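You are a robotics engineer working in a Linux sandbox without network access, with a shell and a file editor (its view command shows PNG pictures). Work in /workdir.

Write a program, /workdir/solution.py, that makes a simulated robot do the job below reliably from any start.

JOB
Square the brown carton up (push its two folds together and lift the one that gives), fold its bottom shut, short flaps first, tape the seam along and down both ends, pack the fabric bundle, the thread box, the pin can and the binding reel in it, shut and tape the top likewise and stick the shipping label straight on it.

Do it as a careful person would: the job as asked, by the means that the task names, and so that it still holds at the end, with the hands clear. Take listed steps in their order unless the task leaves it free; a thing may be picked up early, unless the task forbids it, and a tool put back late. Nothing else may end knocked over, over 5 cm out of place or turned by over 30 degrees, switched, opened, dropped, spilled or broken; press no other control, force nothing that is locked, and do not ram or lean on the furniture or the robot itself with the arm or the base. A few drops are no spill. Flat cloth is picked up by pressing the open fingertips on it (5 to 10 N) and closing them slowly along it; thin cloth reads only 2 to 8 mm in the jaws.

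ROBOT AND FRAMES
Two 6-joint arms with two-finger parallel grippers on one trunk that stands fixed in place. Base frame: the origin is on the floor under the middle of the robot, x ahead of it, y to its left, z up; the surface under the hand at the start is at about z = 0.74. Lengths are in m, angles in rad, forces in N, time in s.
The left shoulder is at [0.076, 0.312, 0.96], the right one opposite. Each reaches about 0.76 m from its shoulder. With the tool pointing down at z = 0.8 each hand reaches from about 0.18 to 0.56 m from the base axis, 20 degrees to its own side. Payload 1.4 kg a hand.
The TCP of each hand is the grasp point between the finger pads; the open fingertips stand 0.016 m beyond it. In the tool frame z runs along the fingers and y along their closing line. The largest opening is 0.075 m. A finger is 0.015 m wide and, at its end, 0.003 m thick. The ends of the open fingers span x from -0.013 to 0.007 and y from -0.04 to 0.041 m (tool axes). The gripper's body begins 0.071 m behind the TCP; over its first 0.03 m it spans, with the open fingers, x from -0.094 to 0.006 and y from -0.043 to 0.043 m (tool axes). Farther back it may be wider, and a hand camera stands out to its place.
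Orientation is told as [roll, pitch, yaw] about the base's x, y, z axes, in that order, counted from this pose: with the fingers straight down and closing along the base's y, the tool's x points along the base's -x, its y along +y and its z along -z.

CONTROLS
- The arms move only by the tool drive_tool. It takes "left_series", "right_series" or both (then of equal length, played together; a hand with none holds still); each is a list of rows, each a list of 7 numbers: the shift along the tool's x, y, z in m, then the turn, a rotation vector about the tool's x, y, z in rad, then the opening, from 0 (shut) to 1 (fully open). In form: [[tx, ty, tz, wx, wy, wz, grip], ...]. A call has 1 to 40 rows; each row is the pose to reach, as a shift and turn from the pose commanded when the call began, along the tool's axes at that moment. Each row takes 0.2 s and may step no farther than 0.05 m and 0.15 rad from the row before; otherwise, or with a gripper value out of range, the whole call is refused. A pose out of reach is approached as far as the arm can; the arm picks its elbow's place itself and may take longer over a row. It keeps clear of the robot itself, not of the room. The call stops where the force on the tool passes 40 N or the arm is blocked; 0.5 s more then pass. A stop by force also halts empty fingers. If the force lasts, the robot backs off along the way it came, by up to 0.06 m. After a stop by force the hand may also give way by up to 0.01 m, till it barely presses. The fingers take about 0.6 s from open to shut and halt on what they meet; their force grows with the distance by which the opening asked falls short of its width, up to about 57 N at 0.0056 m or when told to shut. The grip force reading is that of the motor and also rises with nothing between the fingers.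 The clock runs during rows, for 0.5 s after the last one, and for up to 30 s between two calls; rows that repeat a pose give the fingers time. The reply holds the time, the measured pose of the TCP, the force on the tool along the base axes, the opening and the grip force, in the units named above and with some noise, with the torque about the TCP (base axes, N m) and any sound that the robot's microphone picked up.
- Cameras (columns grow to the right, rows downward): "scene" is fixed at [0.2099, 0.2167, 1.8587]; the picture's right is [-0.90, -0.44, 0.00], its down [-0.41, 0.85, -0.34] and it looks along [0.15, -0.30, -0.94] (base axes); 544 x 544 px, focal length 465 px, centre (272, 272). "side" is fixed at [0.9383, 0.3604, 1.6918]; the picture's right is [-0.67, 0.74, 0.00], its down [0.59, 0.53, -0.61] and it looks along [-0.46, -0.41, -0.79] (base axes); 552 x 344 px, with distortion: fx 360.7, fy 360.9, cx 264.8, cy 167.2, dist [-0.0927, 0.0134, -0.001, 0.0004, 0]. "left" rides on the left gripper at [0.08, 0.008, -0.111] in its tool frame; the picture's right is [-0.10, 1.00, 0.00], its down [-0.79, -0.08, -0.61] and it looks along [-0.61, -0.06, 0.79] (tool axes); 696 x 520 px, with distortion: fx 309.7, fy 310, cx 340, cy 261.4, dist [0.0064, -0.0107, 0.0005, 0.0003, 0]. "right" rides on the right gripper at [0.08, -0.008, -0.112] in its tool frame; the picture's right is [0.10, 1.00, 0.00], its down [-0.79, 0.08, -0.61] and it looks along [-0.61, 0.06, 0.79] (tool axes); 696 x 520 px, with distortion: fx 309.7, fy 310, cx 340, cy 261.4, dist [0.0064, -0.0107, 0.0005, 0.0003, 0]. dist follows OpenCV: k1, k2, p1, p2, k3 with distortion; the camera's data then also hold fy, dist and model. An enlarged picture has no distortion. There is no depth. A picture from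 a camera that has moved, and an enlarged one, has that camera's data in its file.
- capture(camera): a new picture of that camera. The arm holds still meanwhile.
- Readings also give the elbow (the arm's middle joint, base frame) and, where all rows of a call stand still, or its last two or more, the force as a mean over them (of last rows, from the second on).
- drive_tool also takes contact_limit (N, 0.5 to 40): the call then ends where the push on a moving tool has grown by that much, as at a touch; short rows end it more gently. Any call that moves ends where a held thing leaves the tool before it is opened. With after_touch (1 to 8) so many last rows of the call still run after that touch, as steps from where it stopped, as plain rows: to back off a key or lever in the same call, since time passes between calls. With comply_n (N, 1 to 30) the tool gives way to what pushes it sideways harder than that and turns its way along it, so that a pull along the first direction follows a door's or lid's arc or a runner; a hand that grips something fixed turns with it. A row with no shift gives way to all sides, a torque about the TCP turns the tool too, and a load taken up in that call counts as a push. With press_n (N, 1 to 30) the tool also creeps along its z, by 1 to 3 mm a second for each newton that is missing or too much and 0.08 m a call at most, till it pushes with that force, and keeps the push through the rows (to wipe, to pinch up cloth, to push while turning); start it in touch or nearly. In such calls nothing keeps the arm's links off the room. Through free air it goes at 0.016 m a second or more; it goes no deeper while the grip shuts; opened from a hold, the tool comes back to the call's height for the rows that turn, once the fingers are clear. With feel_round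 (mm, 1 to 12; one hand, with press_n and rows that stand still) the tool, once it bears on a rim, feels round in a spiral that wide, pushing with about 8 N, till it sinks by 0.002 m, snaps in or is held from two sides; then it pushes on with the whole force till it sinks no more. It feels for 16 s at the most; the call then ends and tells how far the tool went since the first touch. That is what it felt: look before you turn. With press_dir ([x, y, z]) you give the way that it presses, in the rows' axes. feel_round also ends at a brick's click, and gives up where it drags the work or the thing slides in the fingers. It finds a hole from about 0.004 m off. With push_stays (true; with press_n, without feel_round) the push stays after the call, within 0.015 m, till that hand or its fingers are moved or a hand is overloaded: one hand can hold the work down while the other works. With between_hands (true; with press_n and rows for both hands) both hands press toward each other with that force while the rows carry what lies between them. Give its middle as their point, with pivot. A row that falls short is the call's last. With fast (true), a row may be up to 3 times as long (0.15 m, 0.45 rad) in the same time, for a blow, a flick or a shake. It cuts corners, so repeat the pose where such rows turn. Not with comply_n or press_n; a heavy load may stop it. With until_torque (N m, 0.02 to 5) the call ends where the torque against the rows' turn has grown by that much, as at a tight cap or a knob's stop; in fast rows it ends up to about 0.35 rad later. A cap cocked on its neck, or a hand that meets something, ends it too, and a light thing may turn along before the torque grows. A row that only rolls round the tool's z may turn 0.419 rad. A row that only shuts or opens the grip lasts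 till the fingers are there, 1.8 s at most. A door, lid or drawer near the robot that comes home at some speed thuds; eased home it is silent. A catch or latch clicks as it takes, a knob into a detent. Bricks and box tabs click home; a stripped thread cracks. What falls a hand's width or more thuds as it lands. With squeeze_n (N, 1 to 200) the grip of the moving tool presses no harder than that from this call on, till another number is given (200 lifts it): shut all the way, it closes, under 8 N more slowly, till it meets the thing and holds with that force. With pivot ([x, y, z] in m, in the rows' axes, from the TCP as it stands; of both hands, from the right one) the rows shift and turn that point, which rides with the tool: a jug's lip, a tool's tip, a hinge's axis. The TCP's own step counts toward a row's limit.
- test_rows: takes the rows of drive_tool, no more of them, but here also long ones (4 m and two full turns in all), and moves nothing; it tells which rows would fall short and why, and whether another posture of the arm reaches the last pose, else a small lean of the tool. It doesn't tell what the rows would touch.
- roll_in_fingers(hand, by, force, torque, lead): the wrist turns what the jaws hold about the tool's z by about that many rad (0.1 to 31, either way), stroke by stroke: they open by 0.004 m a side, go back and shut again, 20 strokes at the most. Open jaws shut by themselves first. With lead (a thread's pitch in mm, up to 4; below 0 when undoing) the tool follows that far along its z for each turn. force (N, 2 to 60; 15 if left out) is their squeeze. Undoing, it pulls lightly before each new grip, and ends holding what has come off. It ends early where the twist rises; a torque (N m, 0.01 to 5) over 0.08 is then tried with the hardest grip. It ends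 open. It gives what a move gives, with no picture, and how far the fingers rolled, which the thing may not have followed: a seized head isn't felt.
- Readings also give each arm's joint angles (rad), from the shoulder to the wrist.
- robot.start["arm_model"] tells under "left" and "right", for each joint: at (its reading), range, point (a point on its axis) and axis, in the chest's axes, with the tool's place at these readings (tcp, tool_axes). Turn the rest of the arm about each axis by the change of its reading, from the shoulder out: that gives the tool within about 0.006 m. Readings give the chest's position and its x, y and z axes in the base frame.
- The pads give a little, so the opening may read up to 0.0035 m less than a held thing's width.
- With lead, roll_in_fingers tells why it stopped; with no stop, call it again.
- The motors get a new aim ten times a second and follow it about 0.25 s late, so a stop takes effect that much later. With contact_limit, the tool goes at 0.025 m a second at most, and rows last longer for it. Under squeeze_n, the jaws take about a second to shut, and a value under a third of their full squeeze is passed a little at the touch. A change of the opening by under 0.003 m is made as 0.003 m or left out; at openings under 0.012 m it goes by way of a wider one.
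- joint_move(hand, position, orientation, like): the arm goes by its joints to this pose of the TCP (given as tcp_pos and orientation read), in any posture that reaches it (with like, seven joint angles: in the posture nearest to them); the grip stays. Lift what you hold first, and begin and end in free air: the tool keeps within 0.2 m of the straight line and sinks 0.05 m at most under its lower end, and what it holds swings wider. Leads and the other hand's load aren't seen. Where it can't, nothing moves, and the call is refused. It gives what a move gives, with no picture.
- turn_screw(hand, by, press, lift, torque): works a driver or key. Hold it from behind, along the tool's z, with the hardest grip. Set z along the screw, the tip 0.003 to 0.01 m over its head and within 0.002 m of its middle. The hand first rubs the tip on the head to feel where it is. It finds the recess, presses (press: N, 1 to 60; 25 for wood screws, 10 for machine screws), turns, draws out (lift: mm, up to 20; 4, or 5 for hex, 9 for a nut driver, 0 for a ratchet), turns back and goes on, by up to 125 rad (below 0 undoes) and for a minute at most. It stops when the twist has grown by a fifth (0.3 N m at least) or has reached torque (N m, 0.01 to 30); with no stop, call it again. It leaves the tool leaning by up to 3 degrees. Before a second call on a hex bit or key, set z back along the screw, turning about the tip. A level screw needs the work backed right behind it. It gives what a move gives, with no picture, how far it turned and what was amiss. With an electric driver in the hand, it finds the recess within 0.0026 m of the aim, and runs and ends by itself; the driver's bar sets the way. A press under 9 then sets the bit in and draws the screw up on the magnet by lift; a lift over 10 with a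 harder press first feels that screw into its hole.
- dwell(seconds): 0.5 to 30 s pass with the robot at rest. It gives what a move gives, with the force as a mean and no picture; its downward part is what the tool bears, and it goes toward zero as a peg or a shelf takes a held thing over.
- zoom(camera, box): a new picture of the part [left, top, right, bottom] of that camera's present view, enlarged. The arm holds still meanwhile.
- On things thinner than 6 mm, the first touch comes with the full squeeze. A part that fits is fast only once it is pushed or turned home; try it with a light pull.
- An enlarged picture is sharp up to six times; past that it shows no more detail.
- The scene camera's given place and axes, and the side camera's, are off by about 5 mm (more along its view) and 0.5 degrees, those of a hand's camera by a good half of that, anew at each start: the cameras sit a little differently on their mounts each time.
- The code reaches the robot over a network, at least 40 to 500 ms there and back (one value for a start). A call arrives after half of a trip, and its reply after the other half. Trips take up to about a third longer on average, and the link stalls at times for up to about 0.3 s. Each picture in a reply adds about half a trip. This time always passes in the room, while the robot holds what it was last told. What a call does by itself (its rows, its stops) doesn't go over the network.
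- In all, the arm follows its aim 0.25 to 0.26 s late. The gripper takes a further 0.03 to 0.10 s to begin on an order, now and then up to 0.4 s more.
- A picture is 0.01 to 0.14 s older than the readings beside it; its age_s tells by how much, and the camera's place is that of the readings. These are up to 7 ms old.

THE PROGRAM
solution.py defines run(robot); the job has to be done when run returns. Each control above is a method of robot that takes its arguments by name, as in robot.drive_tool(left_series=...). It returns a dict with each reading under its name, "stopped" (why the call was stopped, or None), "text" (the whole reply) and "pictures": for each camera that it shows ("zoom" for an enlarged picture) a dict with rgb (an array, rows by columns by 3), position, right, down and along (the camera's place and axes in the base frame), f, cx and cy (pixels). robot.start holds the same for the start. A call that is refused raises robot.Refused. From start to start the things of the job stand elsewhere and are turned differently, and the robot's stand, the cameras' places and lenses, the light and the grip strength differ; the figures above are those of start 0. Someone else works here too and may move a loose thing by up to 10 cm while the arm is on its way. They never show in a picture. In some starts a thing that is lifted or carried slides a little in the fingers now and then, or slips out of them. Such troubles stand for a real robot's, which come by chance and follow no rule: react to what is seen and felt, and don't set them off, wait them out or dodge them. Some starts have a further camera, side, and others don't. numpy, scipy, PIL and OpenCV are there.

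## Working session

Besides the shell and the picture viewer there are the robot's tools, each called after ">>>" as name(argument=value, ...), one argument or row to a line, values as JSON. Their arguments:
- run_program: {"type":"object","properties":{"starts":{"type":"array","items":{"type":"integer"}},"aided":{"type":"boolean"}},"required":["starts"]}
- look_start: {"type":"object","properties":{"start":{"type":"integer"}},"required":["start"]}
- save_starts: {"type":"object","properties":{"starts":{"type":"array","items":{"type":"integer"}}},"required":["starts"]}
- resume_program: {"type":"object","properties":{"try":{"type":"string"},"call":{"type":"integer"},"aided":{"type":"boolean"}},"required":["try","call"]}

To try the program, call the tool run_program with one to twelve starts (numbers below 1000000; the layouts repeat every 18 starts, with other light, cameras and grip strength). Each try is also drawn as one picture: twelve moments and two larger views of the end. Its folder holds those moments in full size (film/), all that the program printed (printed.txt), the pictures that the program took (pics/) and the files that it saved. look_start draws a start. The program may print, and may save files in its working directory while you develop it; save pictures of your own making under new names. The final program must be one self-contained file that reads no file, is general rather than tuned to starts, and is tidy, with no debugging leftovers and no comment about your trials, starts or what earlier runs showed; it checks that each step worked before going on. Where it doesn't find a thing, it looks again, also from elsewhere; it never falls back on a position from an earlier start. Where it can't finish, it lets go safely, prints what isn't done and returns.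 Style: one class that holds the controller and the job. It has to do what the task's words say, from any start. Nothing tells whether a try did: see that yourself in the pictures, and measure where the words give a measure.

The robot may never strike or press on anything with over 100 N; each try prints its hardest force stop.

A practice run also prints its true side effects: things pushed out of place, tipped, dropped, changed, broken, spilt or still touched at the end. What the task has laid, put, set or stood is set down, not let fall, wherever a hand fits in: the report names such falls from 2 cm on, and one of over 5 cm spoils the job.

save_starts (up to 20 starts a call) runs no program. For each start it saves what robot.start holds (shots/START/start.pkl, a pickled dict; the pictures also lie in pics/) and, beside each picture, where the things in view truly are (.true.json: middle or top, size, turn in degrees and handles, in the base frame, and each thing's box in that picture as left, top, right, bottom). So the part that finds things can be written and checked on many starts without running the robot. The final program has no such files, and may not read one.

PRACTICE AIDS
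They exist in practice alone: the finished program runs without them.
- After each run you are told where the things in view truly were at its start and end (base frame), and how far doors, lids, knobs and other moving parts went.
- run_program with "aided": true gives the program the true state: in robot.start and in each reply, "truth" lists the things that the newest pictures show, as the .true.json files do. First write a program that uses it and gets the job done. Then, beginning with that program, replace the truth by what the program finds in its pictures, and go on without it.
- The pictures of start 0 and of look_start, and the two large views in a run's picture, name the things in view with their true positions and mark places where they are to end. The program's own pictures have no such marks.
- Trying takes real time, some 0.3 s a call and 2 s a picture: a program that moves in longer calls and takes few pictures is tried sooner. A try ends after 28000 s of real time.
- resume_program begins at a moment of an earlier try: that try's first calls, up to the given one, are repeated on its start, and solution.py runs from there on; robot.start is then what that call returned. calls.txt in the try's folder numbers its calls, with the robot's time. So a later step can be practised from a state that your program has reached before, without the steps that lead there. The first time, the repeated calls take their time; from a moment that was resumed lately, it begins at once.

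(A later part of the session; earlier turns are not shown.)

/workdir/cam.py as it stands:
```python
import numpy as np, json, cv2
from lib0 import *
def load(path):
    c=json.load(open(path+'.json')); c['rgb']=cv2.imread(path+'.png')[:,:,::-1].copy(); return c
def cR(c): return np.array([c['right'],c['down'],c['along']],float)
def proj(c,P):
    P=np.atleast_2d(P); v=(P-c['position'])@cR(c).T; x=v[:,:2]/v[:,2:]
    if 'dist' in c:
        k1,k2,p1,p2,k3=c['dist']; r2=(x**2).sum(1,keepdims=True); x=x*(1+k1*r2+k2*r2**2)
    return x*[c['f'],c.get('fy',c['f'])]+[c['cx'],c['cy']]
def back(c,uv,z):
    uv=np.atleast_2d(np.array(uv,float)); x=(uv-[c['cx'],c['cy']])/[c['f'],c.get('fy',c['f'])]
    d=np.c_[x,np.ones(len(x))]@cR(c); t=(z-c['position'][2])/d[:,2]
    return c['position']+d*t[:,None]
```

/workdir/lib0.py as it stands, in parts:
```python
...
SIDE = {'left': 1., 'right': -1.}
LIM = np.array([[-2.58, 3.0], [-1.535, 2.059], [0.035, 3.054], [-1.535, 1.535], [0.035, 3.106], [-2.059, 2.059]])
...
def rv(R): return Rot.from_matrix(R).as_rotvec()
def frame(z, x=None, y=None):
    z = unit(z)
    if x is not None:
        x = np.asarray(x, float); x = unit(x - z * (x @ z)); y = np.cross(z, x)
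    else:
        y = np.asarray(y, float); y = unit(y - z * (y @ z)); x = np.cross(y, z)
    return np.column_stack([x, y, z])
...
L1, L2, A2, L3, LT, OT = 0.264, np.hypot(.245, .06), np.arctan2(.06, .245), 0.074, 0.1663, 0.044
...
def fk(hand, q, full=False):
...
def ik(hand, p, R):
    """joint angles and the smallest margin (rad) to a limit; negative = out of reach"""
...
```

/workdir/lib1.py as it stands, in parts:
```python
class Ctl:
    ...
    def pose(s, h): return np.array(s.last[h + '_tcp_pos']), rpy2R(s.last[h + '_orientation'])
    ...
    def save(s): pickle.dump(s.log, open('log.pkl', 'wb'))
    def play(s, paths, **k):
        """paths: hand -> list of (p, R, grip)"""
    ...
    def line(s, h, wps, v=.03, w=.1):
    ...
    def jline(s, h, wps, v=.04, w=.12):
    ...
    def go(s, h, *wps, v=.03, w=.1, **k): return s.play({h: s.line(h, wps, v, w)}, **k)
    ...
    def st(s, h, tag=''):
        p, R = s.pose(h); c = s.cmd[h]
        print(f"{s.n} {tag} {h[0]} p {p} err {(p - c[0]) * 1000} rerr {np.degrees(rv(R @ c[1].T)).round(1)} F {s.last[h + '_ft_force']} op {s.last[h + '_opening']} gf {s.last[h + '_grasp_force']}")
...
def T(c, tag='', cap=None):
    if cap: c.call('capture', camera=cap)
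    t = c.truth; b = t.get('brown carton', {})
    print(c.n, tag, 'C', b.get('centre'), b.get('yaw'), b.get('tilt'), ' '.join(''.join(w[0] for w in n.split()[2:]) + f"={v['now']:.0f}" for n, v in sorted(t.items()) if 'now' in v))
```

View /workdir/v/a.png

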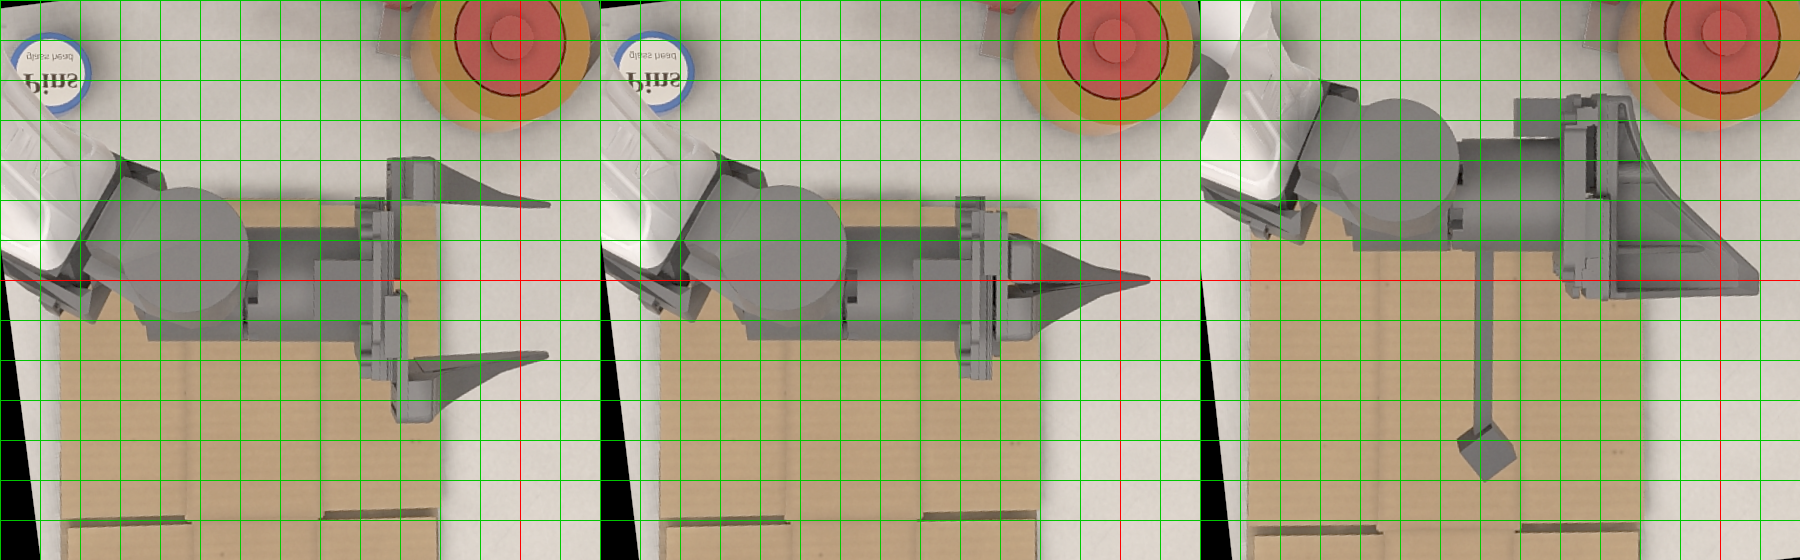

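```bash
cd /workdir
cat > t.py <<'EOF'
from cam import *
import glob,pickle
ims=[]
for s in range(18):
    c=load(f'shots/{s}/pics/000_scene')
    g=np.mgrid[.95:.15:267j,.65:-.6:417j]
    P=np.stack([g[0],g[1],0*g[0]+.745],-1)
    uv=proj(c,P.reshape(-1,3)).reshape(267,417,2).astype(np.float32)
    im=cv2.remap(c['rgb'][:,:,::-1],uv[...,0],uv[...,1],cv2.INTER_LINEAR)
    px=lambda x,y:(int((.65-y)/.003),int((.95-x)/.003))
    for x in (.3,.5,.7): cv2.line(im,px(x,.65),px(x,-.6),(0,200,0),1)
    for y in (-.3,0,.3): cv2.line(im,px(.95,y),px(.15,y),(0,200,0),1)
    cv2.putText(im,str(s),(4,20),0,.7,(0,255,255),2)
    ims.append(im)
cv2.imwrite('v/a.png',np.vstack([np.hstack(ims[i:i+3]) for i in range(0,18,3)]))
EOF
python3 t.py
```

```text
(no output)
```

View /workdir/v/a.png

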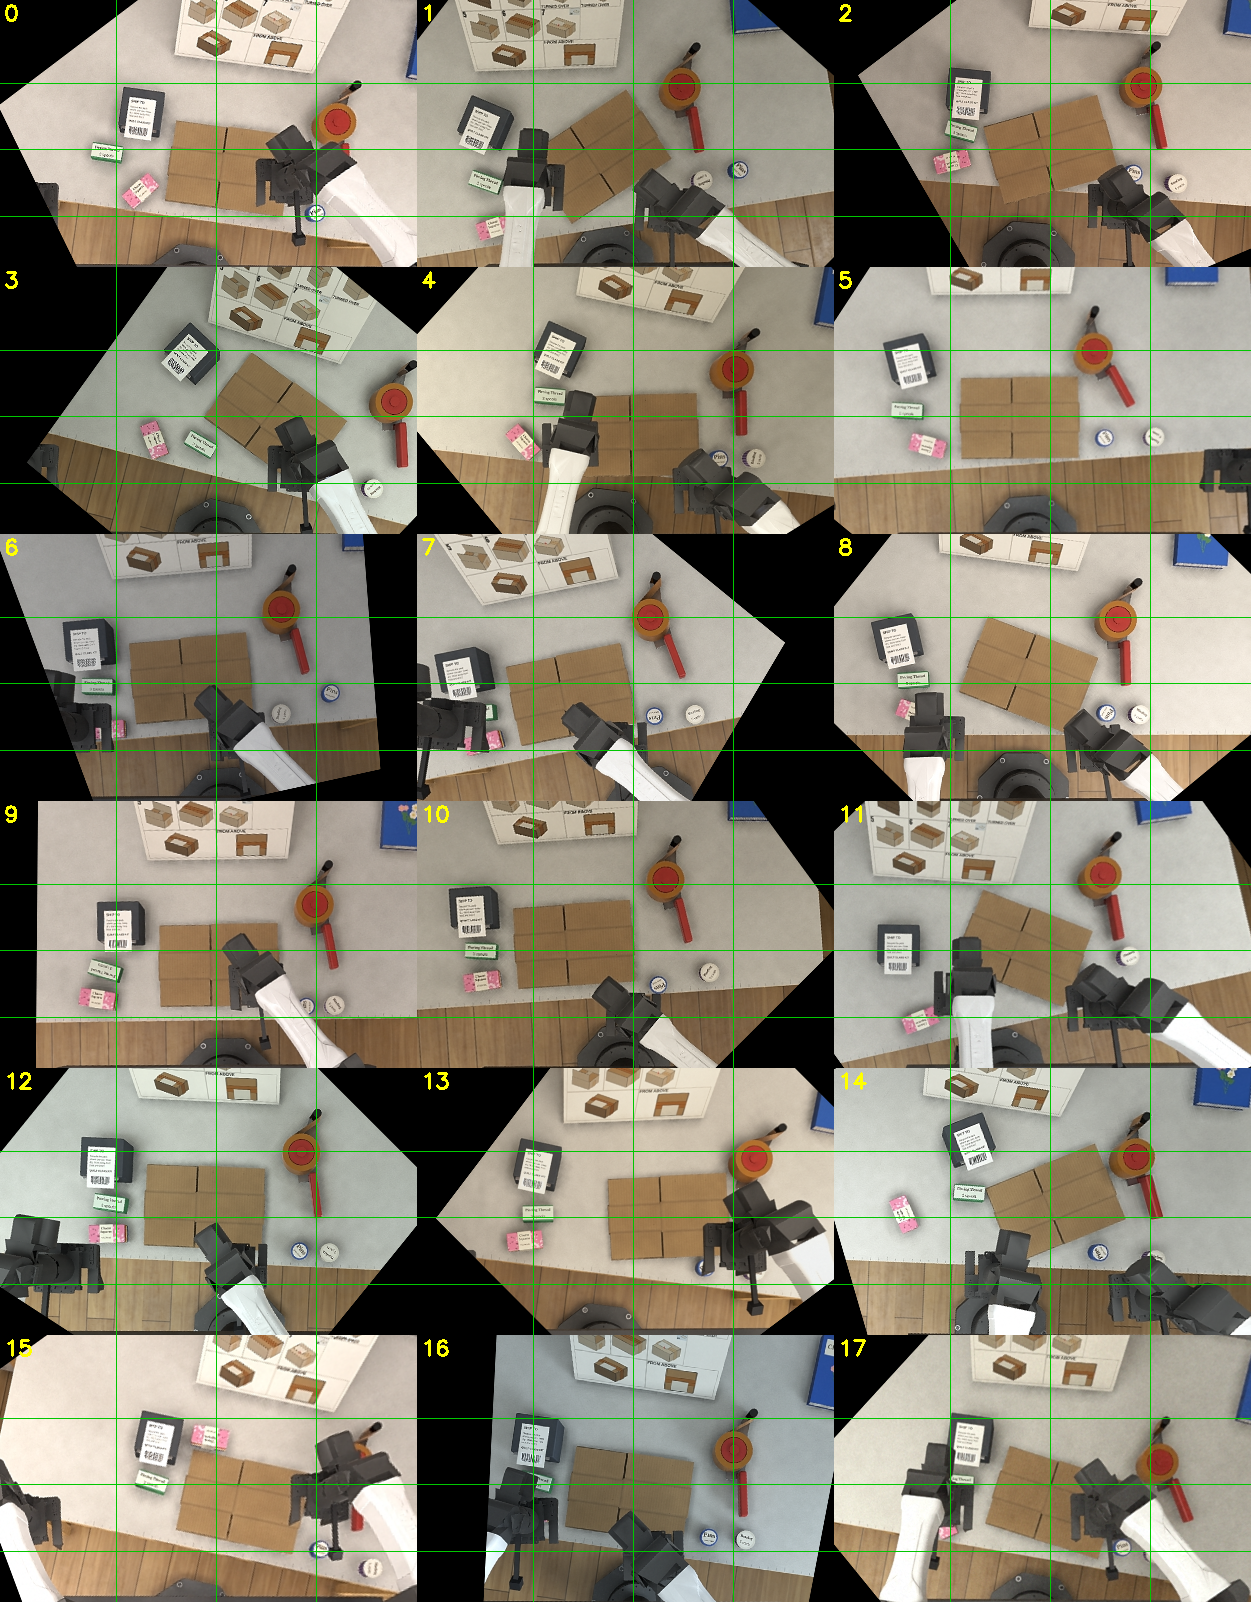

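```bash
cd /workdir
cat > e2.py <<'EOF'
def run(robot):
    c = Ctl(robot)
    RR = frame([0.15,0.15,-1], y=[1,0,0]); RL = frame([0.0,-0.3,-1], y=[1,0,0])
    x=.456
    c.play({'right': c.jline('right', [([x,-.205,.85], RR, .6), ([x,-.205,.775], RR, .6)]), 'left': c.jline('left', [([x,.195,.9], RL, .6), ([x,.195,.775], RL, .6)])})
    c.play({'right': c.line('right', [([x,-.205,.755],)],v=.01), 'left': c.line('left', [([x,.195,.745],)],v=.01)}); c.st('left'); c.st('right')
    c.go('right', ([x,-.205,.763],))
    for d in (.185,.17,.16):
        c.go('right', ([x,-d,.761],),v=.005); c.st('right'); T(c)
    c.st('left')
    for a in np.radians([5,10,20,30,45]):
        c.go('right', ([x,-.0175-.156*np.cos(a)+.015,.761+.156*np.sin(a)],), v=.006); c.st('right'); T(c)
    T(c,'','side')
    c.save()
EOF
cat lib0.py lib1.py e2.py > solution.py
```

```text
(no output)
```

>>> run_program(
  starts=[9],
  aided=true,
)

```text
start 9: the program ran to its end; ended at 19 s after 12 calls; force stops 0; side effects: none; picture: runs/006_start9/film.png
truly, at the start (base frame, m): brown carton middle [0.456, 0.074, 0.742], turned -90.0 degrees; fabric bundle middle [0.356, 0.354, 0.756], turned -99.0 degrees; brown carton inside top [0.418, 0.074, 0.821], turned -90.0 degrees; thread box middle [0.44, 0.332, 0.755], turned 73.0 degrees; pin can middle [0.331, -0.262, 0.753], turned -1.0 degrees; binding reel middle [0.333, -0.344, 0.757], turned -143.0 degrees; shipping label middle [0.543, 0.277, 0.815], turned -90.0 degrees; brown carton back bottom flap middle [0.374, -0.082, 0.751], turned to 0.0 degrees (shut 90.0, open 0.0); brown carton back wall middle [0.457, -0.082, 0.751], turned to 178.0 degrees (shut 90.0, open 0.0); brown carton front bottom flap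 middle [0.373, 0.074, 0.742], turned to 0.0 degrees (shut 90.0, open 0.0); brown carton left bottom flap middle [0.376, 0.097, 0.748], turned to 0.0 degrees (shut 90.0, open 0.0); brown carton back top flap middle [0.541, -0.081, 0.751], turned to 0.0 degrees (shut 90.0, open 0.0); brown carton left wall middle [0.456, 0.098, 0.748], turned to 2.0 degrees (shut 90.0, open 0.0); brown carton front top flap middle [0.539, 0.075, 0.742], turned to 0.0 degrees (shut 90.0, open 0.0); brown carton left top flap middle [0.535, 0.098, 0.748], turned to 0.0 degrees (shut 90.0, open 0.0); red tape gun middle [0.588, -0.299, 0.769], turned 10.0 degrees
truly, at the end (base frame, m): brown carton middle [0.45, 0.084, 0.742], turned -92.0 degrees; fabric bundle middle [0.356, 0.354, 0.756], turned -99.0 degrees; brown carton inside top [0.412, 0.086, 0.822], turned -92.0 degrees; thread box middle [0.44, 0.332, 0.755], turned 73.0 degrees; pin can middle [0.331, -0.262, 0.753], turned -1.0 degrees; binding reel middle [0.333, -0.344, 0.757], turned -143.0 degrees; shipping label middle [0.543, 0.277, 0.815], turned -90.0 degrees; brown carton left wall middle [0.451, 0.108, 0.748], turned to 2.0 degrees (shut 90.0, open 0.0); brown carton left top flap middle [0.53, 0.105, 0.748], turned to 0.1 degrees (shut 90.0, open 0.0); brown carton back wall middle [0.443, -0.071, 0.751], turned to 178.0 degrees (shut 90.0, open 0.0); brown carton left bottom flap middle [0.371, 0.111, 0.748], turned to 0.0 degrees (shut 90.0, open 0.0); brown carton front top flap middle [0.533, 0.081, 0.742], turned to 0.0 degrees (shut 90.0, open 0.0); brown carton back top flap middle [0.526, -0.075, 0.751], turned to 0.1 degrees (shut 90.0, open 0.0); label feeder middle [0.569, 0.277, 0.777], turned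 -90.0 degrees; brown carton front bottom flap middle [0.366, 0.088, 0.742], turned to -0.0 degrees (shut 90.0, open 0.0); brown carton back bottom flap middle [0.36, -0.068, 0.751], turned to 0.1 degrees (shut 90.0, open 0.0)
truly, parts that move: brown carton back bottom flap turns from 90 (shut) to 0 (open) degrees: 0 at the start, 0 to 0.1 on the way, 0.1 at the end; brown carton back wall turns from 90 (shut) to 0 (open) degrees: 178 at the start, 178 to 178 on the way, 178 at the end; brown carton front bottom flap turns from 90 (shut) to 0 (open) degrees: 0 at the start, 0 to 0 on the way, -0 at the end; brown carton left bottom flap turns from 90 (shut) to 0 (open) degrees: 0 at the start, 0 to 0 on the way, 0 at the end; brown carton back top flap turns from 90 (shut) to 0 (open) degrees: 0 at the start, 0 to 0.1 on the way, 0.1 at the end; brown carton left wall turns from 90 (shut) to 0 (open) degrees: 2 at the start, 2 to 2 on the way, 2 at the end; brown carton front top flap turns from 90 (shut) to 0 (open) degrees: 0 at the start, 0 to 0 on the way, 0 at the end; brown carton left top flap turns from 90 (shut) to 0 (open) degrees: 0 at the start, 0 to 0.1 on the way, 0.1 at the end
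2  l p [0.4588 0.1957 0.7563] err [ 2.8  0.7 11.3] rerr [ 0.3 -0.4  0.1] F [-1.7, 0.8, 6.0] op 0.0451 gf 0.0
2  r p [ 0.4587 -0.2046  0.7621] err [2.7 0.4 7.1] rerr [-0.3 -0.7  0.7] F [-1.8, 0.2, 3.4] op 0.0451 gf 0.1
4  r p [ 0.4586 -0.2012  0.7622] err [  2.6 -16.2   1.2] rerr [-1.9 -0.  -0.7] F [-0.8, -5.6, 2.6] op 0.0451 gf 0.0
4  C [0.456, 0.074, 0.742] -90.0 0 bbf=0 btf=0 bw=178 fbf=0 ftf=0 lbf=0 ltf=0 lw=2
5  r p [ 0.4586 -0.1993  0.7616] err [  2.6 -29.3   0.6] rerr [-4.6  0.1 -1.6] F [-1.8, -8.8, 6.5] op 0.0451 gf 0.4
5  C [0.456, 0.074, 0.742] -90.0 0 bbf=0 btf=0 bw=178 fbf=0 ftf=0 lbf=0 ltf=0 lw=2
6  r p [ 0.4573 -0.179   0.762 ] err [  1.3 -19.    1. ] rerr [-3.  -0.  -1.3] F [-3.2, -5.3, 3.2] op 0.0454 gf 0.2
6  C [0.455, 0.083, 0.742] -90.0 0 bbf=0 btf=0 bw=178 fbf=0 ftf=0 lbf=0 ltf=0 lw=2
6  l p [0.4588 0.196  0.7563] err [ 2.8  1.  11.3] rerr [ 0.4 -0.4  0.4] F [-0.6, 0.3, 5.0] op 0.0451 gf 0.0
7  r p [ 0.4526 -0.1784  0.7631] err [ -3.4    -20.4936 -11.4963] rerr [-3.4  1.6 -1.9] F [-1.2, -4.3, -1.6] op 0.0451 gf 0.1
7  C [0.453, 0.084, 0.742] -90.0 0 bbf=0 btf=0 bw=178 fbf=0 ftf=0 lbf=0 ltf=0 lw=2
8  r p [ 0.4503 -0.1774  0.7725] err [ -5.7    -21.27   -15.5891] rerr [-3.7  2.1 -2.2] F [0.0, -5.4, -3.3] op 0.0451 gf 0.1
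8  C [0.452, 0.084, 0.743] -91.0 1 bbf=0 btf=0 bw=178 fbf=0 ftf=0 lbf=0 ltf=0 lw=2
9  r p [ 0.453  -0.153   0.8054] err [-3.     -3.908  -8.9551] rerr [-1.   0.9  0.1] F [3.5, -0.3, -3.4] op 0.0451 gf 0.2
9  C [0.45, 0.084, 0.742] -92.0 0 bbf=0 btf=0 bw=178 fbf=-0 ftf=0 lbf=0 ltf=0 lw=2
10  r p [ 0.4534 -0.1424  0.8292] err [-2.6 -4.8 -9.8] rerr [-0.7  0.8 -0. ] F [-0.1, 0.0, -3.4] op 0.0451 gf 0.0
10  C [0.45, 0.084, 0.742] -92.0 0 bbf=0 btf=0 bw=178 fbf=-0 ftf=0 lbf=0 ltf=0 lw=2
11  r p [ 0.4533 -0.1163  0.8634] err [-2.7    -3.4913 -7.9087] rerr [-0.2  0.9  0.1] F [-0.5, -1.1, -2.7] op 0.0451 gf 0.2
11  C [0.45, 0.084, 0.742] -92.0 0 bbf=0 btf=0 bw=178 fbf=-0 ftf=0 lbf=0 ltf=0 lw=2
12  C [0.45, 0.084, 0.742] -92.0 0 bbf=0 btf=0 bw=178 fbf=-0 ftf=0 lbf=0 ltf=0 lw=2
```

```bash
cd /workdir; cat > e2.py <<'EOF'
def run(robot):
    c = Ctl(robot)
    RR = frame([0.15,0.15,-1], y=[1,0,0]); RL = frame([0.0,-0.3,-1], y=[1,0,0])
    x=.456
    c.cmd['right']=(np.array([x,-.16,.761]),RR); c.cmd['left']=(np.array([x,.195,.745]),RL); c.grip={'left':.6,'right':.6}
    for d in (.15,.14,.13,.12,.11,.10,.09):
        c.go('right', ([x,-d,.768],),v=.005); c.st('right'); T(c)
        if c.truth['brown carton left wall']['now']>10: break
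    c.st('left')
    T(c,'','side')
    c.save()
EOF
cat lib0.py lib1.py e2.py > solution.py
```

```text
(no output)
```

>>> resume_program(
  try="006_start9",
  call=6,
  aided=true,
)

```text
start 9: the program ran to its end; ended at 19 s after 8 calls; force stops 0; side effects: wr carton is still touched; wr carton left is still touched; wr label feed is still touched; wr label is still touched; wr carton back is still touched; picture: runs/007_start9/film.png
truly, at the start (base frame, m): brown carton middle [0.456, 0.074, 0.742], turned -90.0 degrees; fabric bundle middle [0.356, 0.354, 0.756], turned -99.0 degrees; brown carton inside top [0.418, 0.074, 0.821], turned -90.0 degrees; thread box middle [0.44, 0.332, 0.755], turned 73.0 degrees; pin can middle [0.331, -0.262, 0.753], turned -1.0 degrees; binding reel middle [0.333, -0.344, 0.757], turned -143.0 degrees; shipping label middle [0.543, 0.277, 0.815], turned -90.0 degrees; brown carton back bottom flap middle [0.374, -0.082, 0.751], turned to 0.0 degrees (shut 90.0, open 0.0); brown carton back wall middle [0.457, -0.082, 0.751], turned to 178.0 degrees (shut 90.0, open 0.0); brown carton front bottom flap middle [0.373, 0.074, 0.742], turned to 0.0 degrees (shut 90.0, open 0.0); brown carton left bottom flap middle [0.376, 0.097, 0.748], turned to 0.0 degrees (shut 90.0, open 0.0); brown carton back top flap middle [0.541, -0.081, 0.751], turned to 0.0 degrees (shut 90.0, open 0.0); brown carton left wall middle [0.456, 0.098, 0.748], turned to 2.0 degrees (shut 90.0, open 0.0); brown carton front top flap middle [0.539, 0.075, 0.742], turned to 0.0 degrees (shut 90.0, open 0.0); brown carton left top flap middle [0.535, 0.098, 0.748], turned to 0.0 degrees (shut 90.0, open 0.0); red tape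 gun middle [0.588, -0.299, 0.769], turned 10.0 degrees
truly, at the end (base frame, m): brown carton middle [0.455, 0.107, 0.742], turned -90.0 degrees; fabric bundle middle [0.356, 0.354, 0.756], turned -99.0 degrees; brown carton inside top [0.417, 0.107, 0.822], turned -90.0 degrees; thread box middle [0.44, 0.332, 0.755], turned 73.0 degrees; pin can middle [0.331, -0.262, 0.753], turned -1.0 degrees; binding reel middle [0.333, -0.344, 0.757], turned -143.0 degrees; shipping label middle [0.543, 0.277, 0.815], turned -90.0 degrees; brown carton left wall middle [0.455, 0.13, 0.748], turned to 2.0 degrees (shut 90.0, open 0.0); brown carton back wall middle [0.453, -0.049, 0.751], turned to 178.0 degrees (shut 90.0, open 0.0); brown carton left top flap middle [0.534, 0.129, 0.748], turned to 0.0 degrees (shut 90.0, open 0.0); brown carton left bottom flap middle [0.376, 0.131, 0.748], turned to 0.0 degrees (shut 90.0, open 0.0); label feeder middle [0.569, 0.277, 0.777], turned -90.0 degrees; brown carton back top flap middle [0.537, -0.05, 0.751], turned to 0.0 degrees (shut 90.0, open 0.0); brown carton front top flap middle [0.538, 0.106, 0.742], turned to 0.0 degrees (shut 90.0, open 0.0); brown carton back bottom flap middle [0.37, -0.049, 0.751], turned to 0.0 degrees (shut 90.0, open 0.0); brown carton front bottom flap middle [0.371, 0.107, 0.742], turned to 0.0 degrees (shut 90.0, open 0.0)
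truly, parts that move: brown carton back bottom flap turns from 90 (shut) to 0 (open) degrees: 0 at the start, 0 to 0 on the way, 0 at the end; brown carton back wall turns from 90 (shut) to 0 (open) degrees: 178 at the start, 178 to 178 on the way, 178 at the end; brown carton front bottom flap turns from 90 (shut) to 0 (open) degrees: 0 at the start, 0 to 0 on the way, 0 at the end; brown carton left bottom flap turns from 90 (shut) to 0 (open) degrees: 0 at the start, 0 to 0 on the way, 0 at the end; brown carton back top flap turns from 90 (shut) to 0 (open) degrees: 0 at the start, 0 to 0 on the way, 0 at the end; brown carton left wall turns from 90 (shut) to 0 (open) degrees: 2 at the start, 2 to 2 on the way, 2 at the end; brown carton front top flap turns from 90 (shut) to 0 (open) degrees: 0 at the start, 0 to 0 on the way, 0 at the end; brown carton left top flap turns from 90 (shut) to 0 (open) degrees: 0 at the start, 0 to 0 on the way, 0 at the end
1  r p [ 0.4549 -0.1765  0.7625] err [ -1.1 -26.5  -5.5] rerr [-4.6  0.7 -1.8] F [-2.2, -7.5, -0.7] op 0.0451 gf 0.1
1  C [0.454, 0.084, 0.742] -90.0 0 bbf=0 btf=0 bw=178 fbf=0 ftf=0 lbf=0 ltf=0 lw=2
2  r p [ 0.4542 -0.1745  0.7619] err [ -1.8 -34.5  -6.1] rerr [-6.   0.9 -2.1] F [-4.7, -9.3, 3.3] op 0.0451 gf 0.3
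2  C [0.454, 0.085, 0.742] -90.0 0 bbf=0 btf=0 bw=178 fbf=0 ftf=0 lbf=0 ltf=0 lw=2
3  r p [ 0.4542 -0.1638  0.7618] err [ -1.8 -33.8  -6.2] rerr [-6.9  0.8 -2.4] F [-6.3, -7.3, 3.9] op 0.0451 gf 0.0
3  C [0.455, 0.096, 0.742] -90.0 0 bbf=0 btf=0 bw=178 fbf=0 ftf=0 lbf=0 ltf=0 lw=2
4  r p [ 0.4542 -0.1624  0.7621] err [ -1.8 -42.4  -5.9] rerr [-7.3  1.  -2.5] F [-5.3, -11.4, 4.0] op 0.0454 gf 0.2
4  C [0.455, 0.096, 0.742] -90.0 0 bbf=0 btf=0 bw=178 fbf=0 ftf=0 lbf=0 ltf=0 lw=2
5  r p [ 0.4541 -0.1608  0.762 ] err [ -1.9 -50.8  -6. ] rerr [-9.1  1.1 -2.5] F [-5.5, -13.9, 5.2] op 0.0451 gf 0.1
5  C [0.455, 0.097, 0.742] -90.0 0 bbf=0 btf=0 bw=178 fbf=0 ftf=0 lbf=0 ltf=0 lw=2
6  r p [ 0.4536 -0.159   0.7616] err [ -2.4 -59.   -6.4] rerr [-10.9   1.4  -2.9] F [-4.9, -14.4, 6.4] op 0.0451 gf 0.3
6  C [0.455, 0.098, 0.742] -90.0 0 bbf=0 btf=0 bw=178 fbf=0 ftf=0 lbf=0 ltf=0 lw=2
7  r p [ 0.4527 -0.1498  0.7621] err [ -3.3 -59.8  -5.9] rerr [-11.1   1.5  -2.8] F [-5.4, -15.2, 6.4] op 0.0454 gf 0.3
7  C [0.455, 0.107, 0.742] -90.0 0 bbf=0 btf=0 bw=178 fbf=0 ftf=0 lbf=0 ltf=0 lw=2
7  l p [0.4603 0.2159 0.7564] err [ 4.3 20.9 11.4] rerr [ 4.5 -0.6  2. ] F [-0.1, 3.1, 5.6] op 0.0448 gf 0.1
8  C [0.455, 0.107, 0.742] -90.0 0 bbf=0 btf=0 bw=178 fbf=0 ftf=0 lbf=0 ltf=0 lw=2
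```

```bash
cd /workdir; cat >> lib0.py <<'EOF'
def jac(hand, q):
    p, R = fk(hand, q); J = np.zeros((6, 6))
    for i in range(6):
        d = np.zeros(6); d[i] = 1e-5; p1, R1 = fk(hand, q + d)
        J[:3, i] = (p1 - p) / 1e-5; J[3:, i] = rv(R1 @ R.T) / 1e-5
    return J
EOF
cat > t.py <<'EOF'
from lib0 import *
import glob
D=[]
for f in sorted(glob.glob('runs/*/log.pkl')):
    for n,r,cmd in pickle.load(open(f,'rb')):
        if n!='drive_tool' or r['stopped']: continue
        for h in SIDE:
            qc,m=ik(h,*cmd[h])
            if m<0.03: continue
            q=np.array(r[h+'_joint angles'])[[0,1,3,4,5,6]]
            tau=jac(h,q).T@np.r_[r[h+'_ft_force'],r[h+'_ft_torque']]
            D.append((q-qc,tau))
E=np.array([d[0] for d in D]);Tq=np.array([d[1] for d in D])
for j in range(6):
    k=np.polyfit(E[:,j],Tq[:,j],1); print(j,k,np.std(Tq[:,j]-np.polyval(k,E[:,j])),E[:,j].min().round(3),E[:,j].max().round(3))
log=pickle.load(open('runs/003_start9/log.pkl','rb'))
for n,r,cmd in log:
    if n=='drive_tool':
        h='right';qc,m=ik(h,*cmd[h]);q=np.array(r[h+'_joint angles'])[[0,1,3,4,5,6]]
        print((q-qc).round(3),(jac(h,q).T@np.r_[r[h+'_ft_force'],r[h+'_ft_torque']]).round(2))
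EOF
python3 t.py
```

```text
0 [75.7974  0.0445] 0.3021717223650801 -0.065 0.005
1 [79.0783  0.1746] 0.7080088207536029 -0.072 0.023
2 [83.5643  0.1423] 0.6685049493905653 -0.03 0.02
3 [6.3636 0.2384] 0.5454661903875493 -0.016 0.098
4 [12.2918 -0.0176] 0.20100367636547525 -0.02 0.17
5 [12.0708 -0.0069] 0.09399763534070027 -0.042 0.018
[ 0.    -0.018  0.016 -0.008  0.     0.003] [ 0.08  0.79  2.08  1.62 -0.08  0.1 ]
[-0.002 -0.093  0.17  -0.088  0.     0.002] [ 0.8   0.46  1.7   2.49 -0.26  0.14]
[-0.002 -0.015  0.004  0.005 -0.007 -0.008] [ 0.42  0.68  2.52  2.07 -0.18 -0.43]
[ 0.003 -0.034  0.012 -0.004 -0.02  -0.003] [-0.44  0.02  0.22  0.26  0.08 -0.11]
[-0.002 -0.016 -0.008  0.011 -0.006 -0.002] [-0.66 -1.16  0.42  0.74  0.27  0.09]
[-0.     0.016 -0.006  0.004  0.004  0.005] [ 0.37 -0.28 -2.21 -1.28 -0.14 -0.19]
[ 0.005  0.007  0.02  -0.016  0.006  0.009] [ 0.31  1.64  1.4   0.4  -0.14  0.14]
[ 0.005  0.007  0.02  -0.016  0.008  0.009] [ 0.59  1.12  1.08  0.39 -0.22  0.08]
[ 0.005  0.007  0.02  -0.016  0.008  0.009] [ 0.55  0.97  1.03  0.4  -0.2   0.12]
```

```bash
cd /workdir
cat >> lib1.py <<'EOF'
KQ = np.array([80, 80, 80, 10, 10, 10.]); FR = np.array([.005, .018, .018, .015, .007, .008])
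def ff(h, p, R, F):
    q, m = ik(h, np.asarray(p, float), R)
    qc = q + jac(h, q)[:3].T @ np.asarray(F, float) / KQ
    if m < 0 or (qc < LIM[:, 0]).any() or (qc > LIM[:, 1]).any() or qc[2] < A2: print('   WARN ff', h, q, qc)
    return fk(h, qc)
def force(c, h):
    """force that the tool exerts"""
    q = c.q(h); e = ik(h, *c.cmd[h])[0] - q
    w = 1 / (FR * KQ)
    return np.linalg.lstsq(jac(h, q)[:3].T * w[:, None], e * KQ * w, rcond=None)[0]
def S(c, *hs):
    for h in hs: print(f'   {h[0]} p', c.pose(h)[0].round(3), 'F', force(c, h).round(1), end='')
    print()
def W(h, p, R, F=(0, 0, 0), g=None): return (*ff(h, p, R, F), g)
EOF
cat > e2.py <<'EOF'
def run(robot):
    c = Ctl(robot)
    RR = frame([0.1,0.25,-1], y=[1,0,0]); RL = frame([0.0,-0.3,-1], y=[1,0,0])
    x=.456
    c.play({'right': c.jline('right', [([x,-.205,.85], RR, .6), ([x,-.205,.775], RR, .6)]), 'left': c.jline('left', [([x,.19,.9], RL, .6), ([x,.19,.775], RL, .6)])})
    c.play({'right': c.line('right', [([x,-.205,.757],),([x,-.205,.768],)],v=.01), 'left': c.line('left', [W('left',[x,.19,.756],RL,[0,0,-10])],v=.01)}); S(c,'left','right')
    def both(y,z,f):
        c.play({'right': c.line('right', [W('right',[x,y,z],RR,[0,f,0])],v=.006), 'left': c.line('left', [W('left',[x,.19,.756],RL,[0,-f,-10])],v=.006)}); T(c); S(c,'left','right')
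    both(-.184,.768,1)
    both(-.18,.768,7)
    both(-.18,.79,8)
    for f in (10,13,16,19,22):
        both(-.18,.80,f)
        if c.truth['brown carton left wall']['now']>10: break
    T(c,'','side')
    c.save()
EOF
cat lib0.py lib1.py e2.py > solution.py
```

```text
(no output)
```

>>> run_program(
  starts=[9],
  aided=true,
)

```text
start 9: the program ran to its end; ended at 18 s after 11 calls; force stops 0; side effects: wr carton right is still touched; wr carton back is still touched; wr carton left is still touched; picture: runs/008_start9/film.png
truly, at the start (base frame, m): brown carton middle [0.456, 0.074, 0.742], turned -90.0 degrees; fabric bundle middle [0.356, 0.354, 0.756], turned -99.0 degrees; brown carton inside top [0.418, 0.074, 0.821], turned -90.0 degrees; thread box middle [0.44, 0.332, 0.755], turned 73.0 degrees; pin can middle [0.331, -0.262, 0.753], turned -1.0 degrees; binding reel middle [0.333, -0.344, 0.757], turned -143.0 degrees; shipping label middle [0.543, 0.277, 0.815], turned -90.0 degrees; brown carton back bottom flap middle [0.374, -0.082, 0.751], turned to 0.0 degrees (shut 90.0, open 0.0); brown carton back wall middle [0.457, -0.082, 0.751], turned to 178.0 degrees (shut 90.0, open 0.0); brown carton front bottom flap middle [0.373, 0.074, 0.742], turned to 0.0 degrees (shut 90.0, open 0.0); brown carton left bottom flap middle [0.376, 0.097, 0.748], turned to 0.0 degrees (shut 90.0, open 0.0); brown carton back top flap middle [0.541, -0.081, 0.751], turned to 0.0 degrees (shut 90.0, open 0.0); brown carton left wall middle [0.456, 0.098, 0.748], turned to 2.0 degrees (shut 90.0, open 0.0); brown carton front top flap middle [0.539, 0.075, 0.742], turned to 0.0 degrees (shut 90.0, open 0.0); brown carton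 left top flap middle [0.535, 0.098, 0.748], turned to 0.0 degrees (shut 90.0, open 0.0); red tape gun middle [0.588, -0.299, 0.769], turned 10.0 degrees
truly, at the end (base frame, m): brown carton middle [0.452, 0.082, 0.751], turned -91.0 degrees; fabric bundle middle [0.356, 0.354, 0.756], turned -99.0 degrees; brown carton inside top [0.414, 0.09, 0.831], turned -91.0 degrees; thread box middle [0.44, 0.332, 0.755], turned 73.0 degrees; pin can middle [0.331, -0.262, 0.753], turned -1.0 degrees; binding reel middle [0.333, -0.344, 0.757], turned -143.0 degrees; shipping label middle [0.543, 0.277, 0.815], turned -90.0 degrees; brown carton left wall middle [0.452, 0.106, 0.756], turned to 2.0 degrees (shut 90.0, open 0.0); brown carton back wall middle [0.45, -0.072, 0.775], turned to 178.0 degrees (shut 90.0, open 0.0); brown carton left bottom flap middle [0.373, 0.107, 0.756], turned to 0.0 degrees (shut 90.0, open 0.0); brown carton left top flap middle [0.532, 0.106, 0.756], turned to 0.0 degrees (shut 90.0, open 0.0); brown carton back top flap middle [0.534, -0.073, 0.775], turned to 0.0 degrees (shut 90.0, open 0.0); brown carton front bottom flap middle [0.369, 0.083, 0.751], turned to -0.0 degrees (shut 90.0, open 0.0); brown carton back bottom flap middle [0.367, -0.071, 0.775], turned to 0.0 degrees (shut 90.0, open 0.0); brown carton front top flap middle [0.535, 0.081, 0.751], turned to 0.0 degrees (shut 90.0, open 0.0); label feeder middle [0.569, 0.277, 0.777], turned -90.0 degrees
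truly, parts that move: brown carton back bottom flap turns from 90 (shut) to 0 (open) degrees: 0 at the start, 0 to 0 on the way, 0 at the end; brown carton back wall turns from 90 (shut) to 0 (open) degrees: 178 at the start, 178 to 178 on the way, 178 at the end; brown carton front bottom flap turns from 90 (shut) to 0 (open) degrees: 0 at the start, 0 to 0 on the way, -0 at the end; brown carton left bottom flap turns from 90 (shut) to 0 (open) degrees: 0 at the start, 0 to 0 on the way, 0 at the end; brown carton back top flap turns from 90 (shut) to 0 (open) degrees: 0 at the start, 0 to 0 on the way, 0 at the end; brown carton left wall turns from 90 (shut) to 0 (open) degrees: 2 at the start, 2 to 2 on the way, 2 at the end; brown carton front top flap turns from 90 (shut) to 0 (open) degrees: 0 at the start, 0 to 0 on the way, 0 at the end; brown carton left top flap turns from 90 (shut) to 0 (open) degrees: 0 at the start, 0 to 0 on the way, 0 at the end
   l p [0.446 0.194 0.756] F [  0.8  -0.5 -10.9]   r p [ 0.456 -0.206  0.763] F [-0.6 -0.7  2.7]
3  C [0.455, 0.081, 0.742] -89.0 0 bbf=0 btf=0 bw=178 fbf=0 ftf=0 lbf=0 ltf=0 lw=2
   l p [0.446 0.194 0.756] F [  0.8  -1.4 -11. ]   r p [ 0.453 -0.185  0.764] F [ 0.3  1.3 -0.6]
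4  C [0.453, 0.082, 0.742] -90.0 0 bbf=0 btf=0 bw=178 fbf=0 ftf=0 lbf=0 ltf=0 lw=2
   l p [0.446 0.192 0.756] F [  1.   -7.2 -11.5]   r p [ 0.453 -0.182  0.764] F [ 0.4  7.9 -2. ]
5  C [0.452, 0.082, 0.747] -91.0 3 bbf=0 btf=0 bw=178 fbf=-0 ftf=0 lbf=0 ltf=0 lw=2
   l p [0.446 0.191 0.756] F [  1.   -8.2 -11.5]   r p [ 0.452 -0.181  0.782] F [-0.4  8.  -0.4]
6  C [0.452, 0.082, 0.75] -91.0 4 bbf=0 btf=0 bw=178 fbf=-0 ftf=0 lbf=0 ltf=0 lw=2
   l p [0.446 0.19  0.756] F [  1.1 -10.1 -11.6]   r p [ 0.452 -0.18   0.793] F [-0.5  9.3  0.6]
7  C [0.452, 0.082, 0.75] -91.0 5 bbf=0 btf=0 bw=178 fbf=-0 ftf=0 lbf=0 ltf=0 lw=2
   l p [0.446 0.189 0.756] F [  1.2 -13.  -11.7]   r p [ 0.452 -0.179  0.795] F [-0.2 12.4  0.3]
8  C [0.452, 0.082, 0.75] -91.0 5 bbf=0 btf=0 bw=178 fbf=-0 ftf=0 lbf=0 ltf=0 lw=2
   l p [0.446 0.188 0.756] F [  1.1 -15.9 -11.7]   r p [ 0.452 -0.177  0.796] F [-0.  15.2  0.3]
9  C [0.452, 0.082, 0.751] -90.0 5 bbf=0 btf=0 bw=178 fbf=-0 ftf=0 lbf=0 ltf=0 lw=2
   l p [0.446 0.187 0.756] F [  1.2 -18.8 -11.8]   r p [ 0.452 -0.176  0.798] F [-0.  17.9  0.7]
10  C [0.452, 0.082, 0.751] -91.0 5 bbf=0 btf=0 bw=178 fbf=-0 ftf=0 lbf=0 ltf=0 lw=2
   l p [0.446 0.186 0.757] F [  1.2 -21.6 -11.7]   r p [ 0.453 -0.176  0.799] F [-0.  21.   0.3]
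11  C [0.452, 0.082, 0.751] -91.0 5 bbf=0 btf=0 bw=178 fbf=-0 ftf=0 lbf=0 ltf=0 lw=2
```

```bash
cd /workdir; cat > e2.py <<'EOF'
def run(robot):
    c = Ctl(robot)
    RR = frame([0.1,0.35,-1], y=[-1,0,0]); RL = frame([0.0,-0.5,-1], x=[1,0,0]); RL = frame([0.0,-0.3,-1], y=[-1,0,0])
    x=.446
    c.play({'right': c.jline('right', [([x,-.205,.85], RR, .6), ([x,-.205,.775], RR, .6)]), 'left': c.jline('left', [([.40,.19,.9], RL, .5), ([.42,.19,.775], RL, .5)])})
    xl=.43
    c.play({'right': c.line('right', [([x,-.205,.757],),([x,-.205,.768],)],v=.01), 'left': c.line('left', [W('left',[xl,.19,.756],RL,[0,0,-10])],v=.01)}); S(c,'left','right')
    def both(y,z,f):
        c.play({'right': c.line('right', [W('right',[x,y,z],RR,[0,f,0])],v=.006), 'left': c.line('left', [W('left',[xl,.19,.756],RL,[0,-f,-10])],v=.006)}); T(c); S(c,'left','right')
    both(-.184,.764,1)
    both(-.18,.764,7)
    both(-.18,.78,8)
    for f in (10,13,16,19,22):
        both(-.18,.785,f)
        if c.truth['brown carton left wall']['now']>10: break
    T(c,'','side')
    c.save()
EOF
cat lib0.py lib1.py e2.py > solution.py
```

```text
(no output)
```

>>> run_program(
  starts=[9],
  aided=true,
)

```text
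start 9: the program ran to its end; ended at 18 s after 11 calls; force stops 0; side effects: none; picture: runs/009_start9/film.png
truly, at the start (base frame, m): brown carton middle [0.456, 0.074, 0.742], turned -90.0 degrees; fabric bundle middle [0.356, 0.354, 0.756], turned -99.0 degrees; brown carton inside top [0.418, 0.074, 0.821], turned -90.0 degrees; thread box middle [0.44, 0.332, 0.755], turned 73.0 degrees; pin can middle [0.331, -0.262, 0.753], turned -1.0 degrees; binding reel middle [0.333, -0.344, 0.757], turned -143.0 degrees; shipping label middle [0.543, 0.277, 0.815], turned -90.0 degrees; brown carton back bottom flap middle [0.374, -0.082, 0.751], turned to 0.0 degrees (shut 90.0, open 0.0); brown carton back wall middle [0.457, -0.082, 0.751], turned to 178.0 degrees (shut 90.0, open 0.0); brown carton front bottom flap middle [0.373, 0.074, 0.742], turned to 0.0 degrees (shut 90.0, open 0.0); brown carton left bottom flap middle [0.376, 0.097, 0.748], turned to 0.0 degrees (shut 90.0, open 0.0); brown carton back top flap middle [0.541, -0.081, 0.751], turned to 0.0 degrees (shut 90.0, open 0.0); brown carton left wall middle [0.456, 0.098, 0.748], turned to 2.0 degrees (shut 90.0, open 0.0); brown carton front top flap middle [0.539, 0.075, 0.742], turned to 0.0 degrees (shut 90.0, open 0.0); brown carton left top flap middle [0.535, 0.098, 0.748], turned to 0.0 degrees (shut 90.0, open 0.0); red tape gun middle [0.588, -0.299, 0.769], turned 10.0 degrees
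truly, at the end (base frame, m): brown carton middle [0.454, 0.036, 0.742], turned -86.0 degrees; fabric bundle middle [0.356, 0.354, 0.756], turned -99.0 degrees; brown carton inside top [0.416, 0.034, 0.821], turned -86.0 degrees; thread box middle [0.44, 0.332, 0.755], turned 73.0 degrees; pin can middle [0.331, -0.262, 0.753], turned -1.0 degrees; binding reel middle [0.333, -0.344, 0.757], turned -143.0 degrees; shipping label middle [0.543, 0.277, 0.815], turned -90.0 degrees; brown carton back wall middle [0.466, -0.119, 0.751], turned to 178.0 degrees (shut 90.0, open 0.0); brown carton left bottom flap middle [0.373, 0.054, 0.748], turned to 0.0 degrees (shut 90.0, open 0.0); brown carton left wall middle [0.452, 0.06, 0.748], turned to 2.0 degrees (shut 90.0, open 0.0); brown carton back bottom flap middle [0.382, -0.125, 0.751], turned to 0.0 degrees (shut 90.0, open 0.0); brown carton front bottom flap middle [0.371, 0.03, 0.742], turned to 0.0 degrees (shut 90.0, open 0.0); brown carton back top flap middle [0.549, -0.113, 0.751], turned to 0.0 degrees (shut 90.0, open 0.0); brown carton left top flap middle [0.531, 0.066, 0.748], turned to 0.0 degrees (shut 90.0, open 0.0); brown carton front top flap middle [0.537, 0.043, 0.742], turned to 0.0 degrees (shut 90.0, open 0.0); label feeder middle [0.569, 0.277, 0.777], turned -90.0 degrees
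truly, parts that move: brown carton back bottom flap turns from 90 (shut) to 0 (open) degrees: 0 at the start, 0 to 0 on the way, 0 at the end; brown carton back wall turns from 90 (shut) to 0 (open) degrees: 178 at the start, 178 to 178 on the way, 178 at the end; brown carton front bottom flap turns from 90 (shut) to 0 (open) degrees: 0 at the start, 0 to 0 on the way, 0 at the end; brown carton left bottom flap turns from 90 (shut) to 0 (open) degrees: 0 at the start, 0 to 0 on the way, 0 at the end; brown carton back top flap turns from 90 (shut) to 0 (open) degrees: 0 at the start, 0 to 0 on the way, 0 at the end; brown carton left wall turns from 90 (shut) to 0 (open) degrees: 2 at the start, 2 to 2 on the way, 2 at the end; brown carton front top flap turns from 90 (shut) to 0 (open) degrees: 0 at the start, 0 to 0 on the way, 0 at the end; brown carton left top flap turns from 90 (shut) to 0 (open) degrees: 0 at the start, 0 to 0 on the way, 0 at the end
   l p [0.414 0.198 0.752] F [ 1.5 -1.2 -7.6]   r p [ 0.446 -0.206  0.763] F [-0.6  0.   2.6]
3  C [0.46, 0.081, 0.742] -92.0 0 bbf=0 btf=0 bw=178 fbf=0 ftf=0 lbf=0 ltf=0 lw=2
   l p [0.414 0.198 0.752] F [  1.6  -2.9 -10.2]   r p [ 0.445 -0.184  0.767] F [ 0.5  0.9 -2.2]
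4  C [0.46, 0.083, 0.742] -92.0 0 bbf=0 btf=0 bw=178 fbf=0 ftf=0 lbf=0 ltf=0 lw=2
   l p [0.414 0.195 0.753] F [  1.5  -8.5 -10.3]   r p [ 0.445 -0.179  0.766] F [ 0.2  6.4 -1.7]
5  C [0.462, 0.078, 0.742] -93.0 0 bbf=0 btf=0 bw=178 fbf=0 ftf=0 lbf=0 ltf=0 lw=2
   l p [0.416 0.192 0.753] F [ 1.1 -8.  -9. ]   r p [ 0.44  -0.16   0.775] F [-0.6  3.2  4.3]
6  C [0.462, 0.06, 0.742] -92.0 0 bbf=0 btf=0 bw=178 fbf=0 ftf=0 lbf=0 ltf=0 lw=2
   l p [0.415 0.174 0.753] F [ 0.3 -3.8 -3.7]   r p [ 0.447 -0.133  0.789] F [-0.2  0.3  1.2]
7  C [0.458, 0.043, 0.742] -88.0 0 bbf=0 btf=0 bw=178 fbf=0 ftf=0 lbf=0 ltf=0 lw=2
   l p [0.41  0.156 0.753] F [-0.1 -0.6 -0.4]   r p [ 0.447 -0.118  0.794] F [-0.3  0.4  2.2]
8  C [0.454, 0.037, 0.742] -86.0 0 bbf=0 btf=0 bw=178 fbf=0 ftf=0 lbf=0 ltf=0 lw=2
   l p [0.407 0.147 0.756] F [-0.2 -1.1 -0.5]   r p [ 0.447 -0.104  0.799] F [-0.   0.5  1. ]
9  C [0.454, 0.036, 0.742] -86.0 0 bbf=0 btf=0 bw=178 fbf=0 ftf=0 lbf=0 ltf=0 lw=2
   l p [0.405 0.138 0.76 ] F [-0.1 -1.5 -0.6]   r p [ 0.446 -0.089  0.805] F [0.2 0.8 0.3]
10  C [0.454, 0.036, 0.742] -86.0 0 bbf=0 btf=0 bw=178 fbf=0 ftf=0 lbf=0 ltf=0 lw=2
   l p [0.402 0.127 0.764] F [-0.1 -1.1  0.1]   r p [ 0.448 -0.073  0.813] F [-0.2  0.8 -0.3]
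11  C [0.454, 0.036, 0.742] -86.0 0 bbf=0 btf=0 bw=178 fbf=0 ftf=0 lbf=0 ltf=0 lw=2
```

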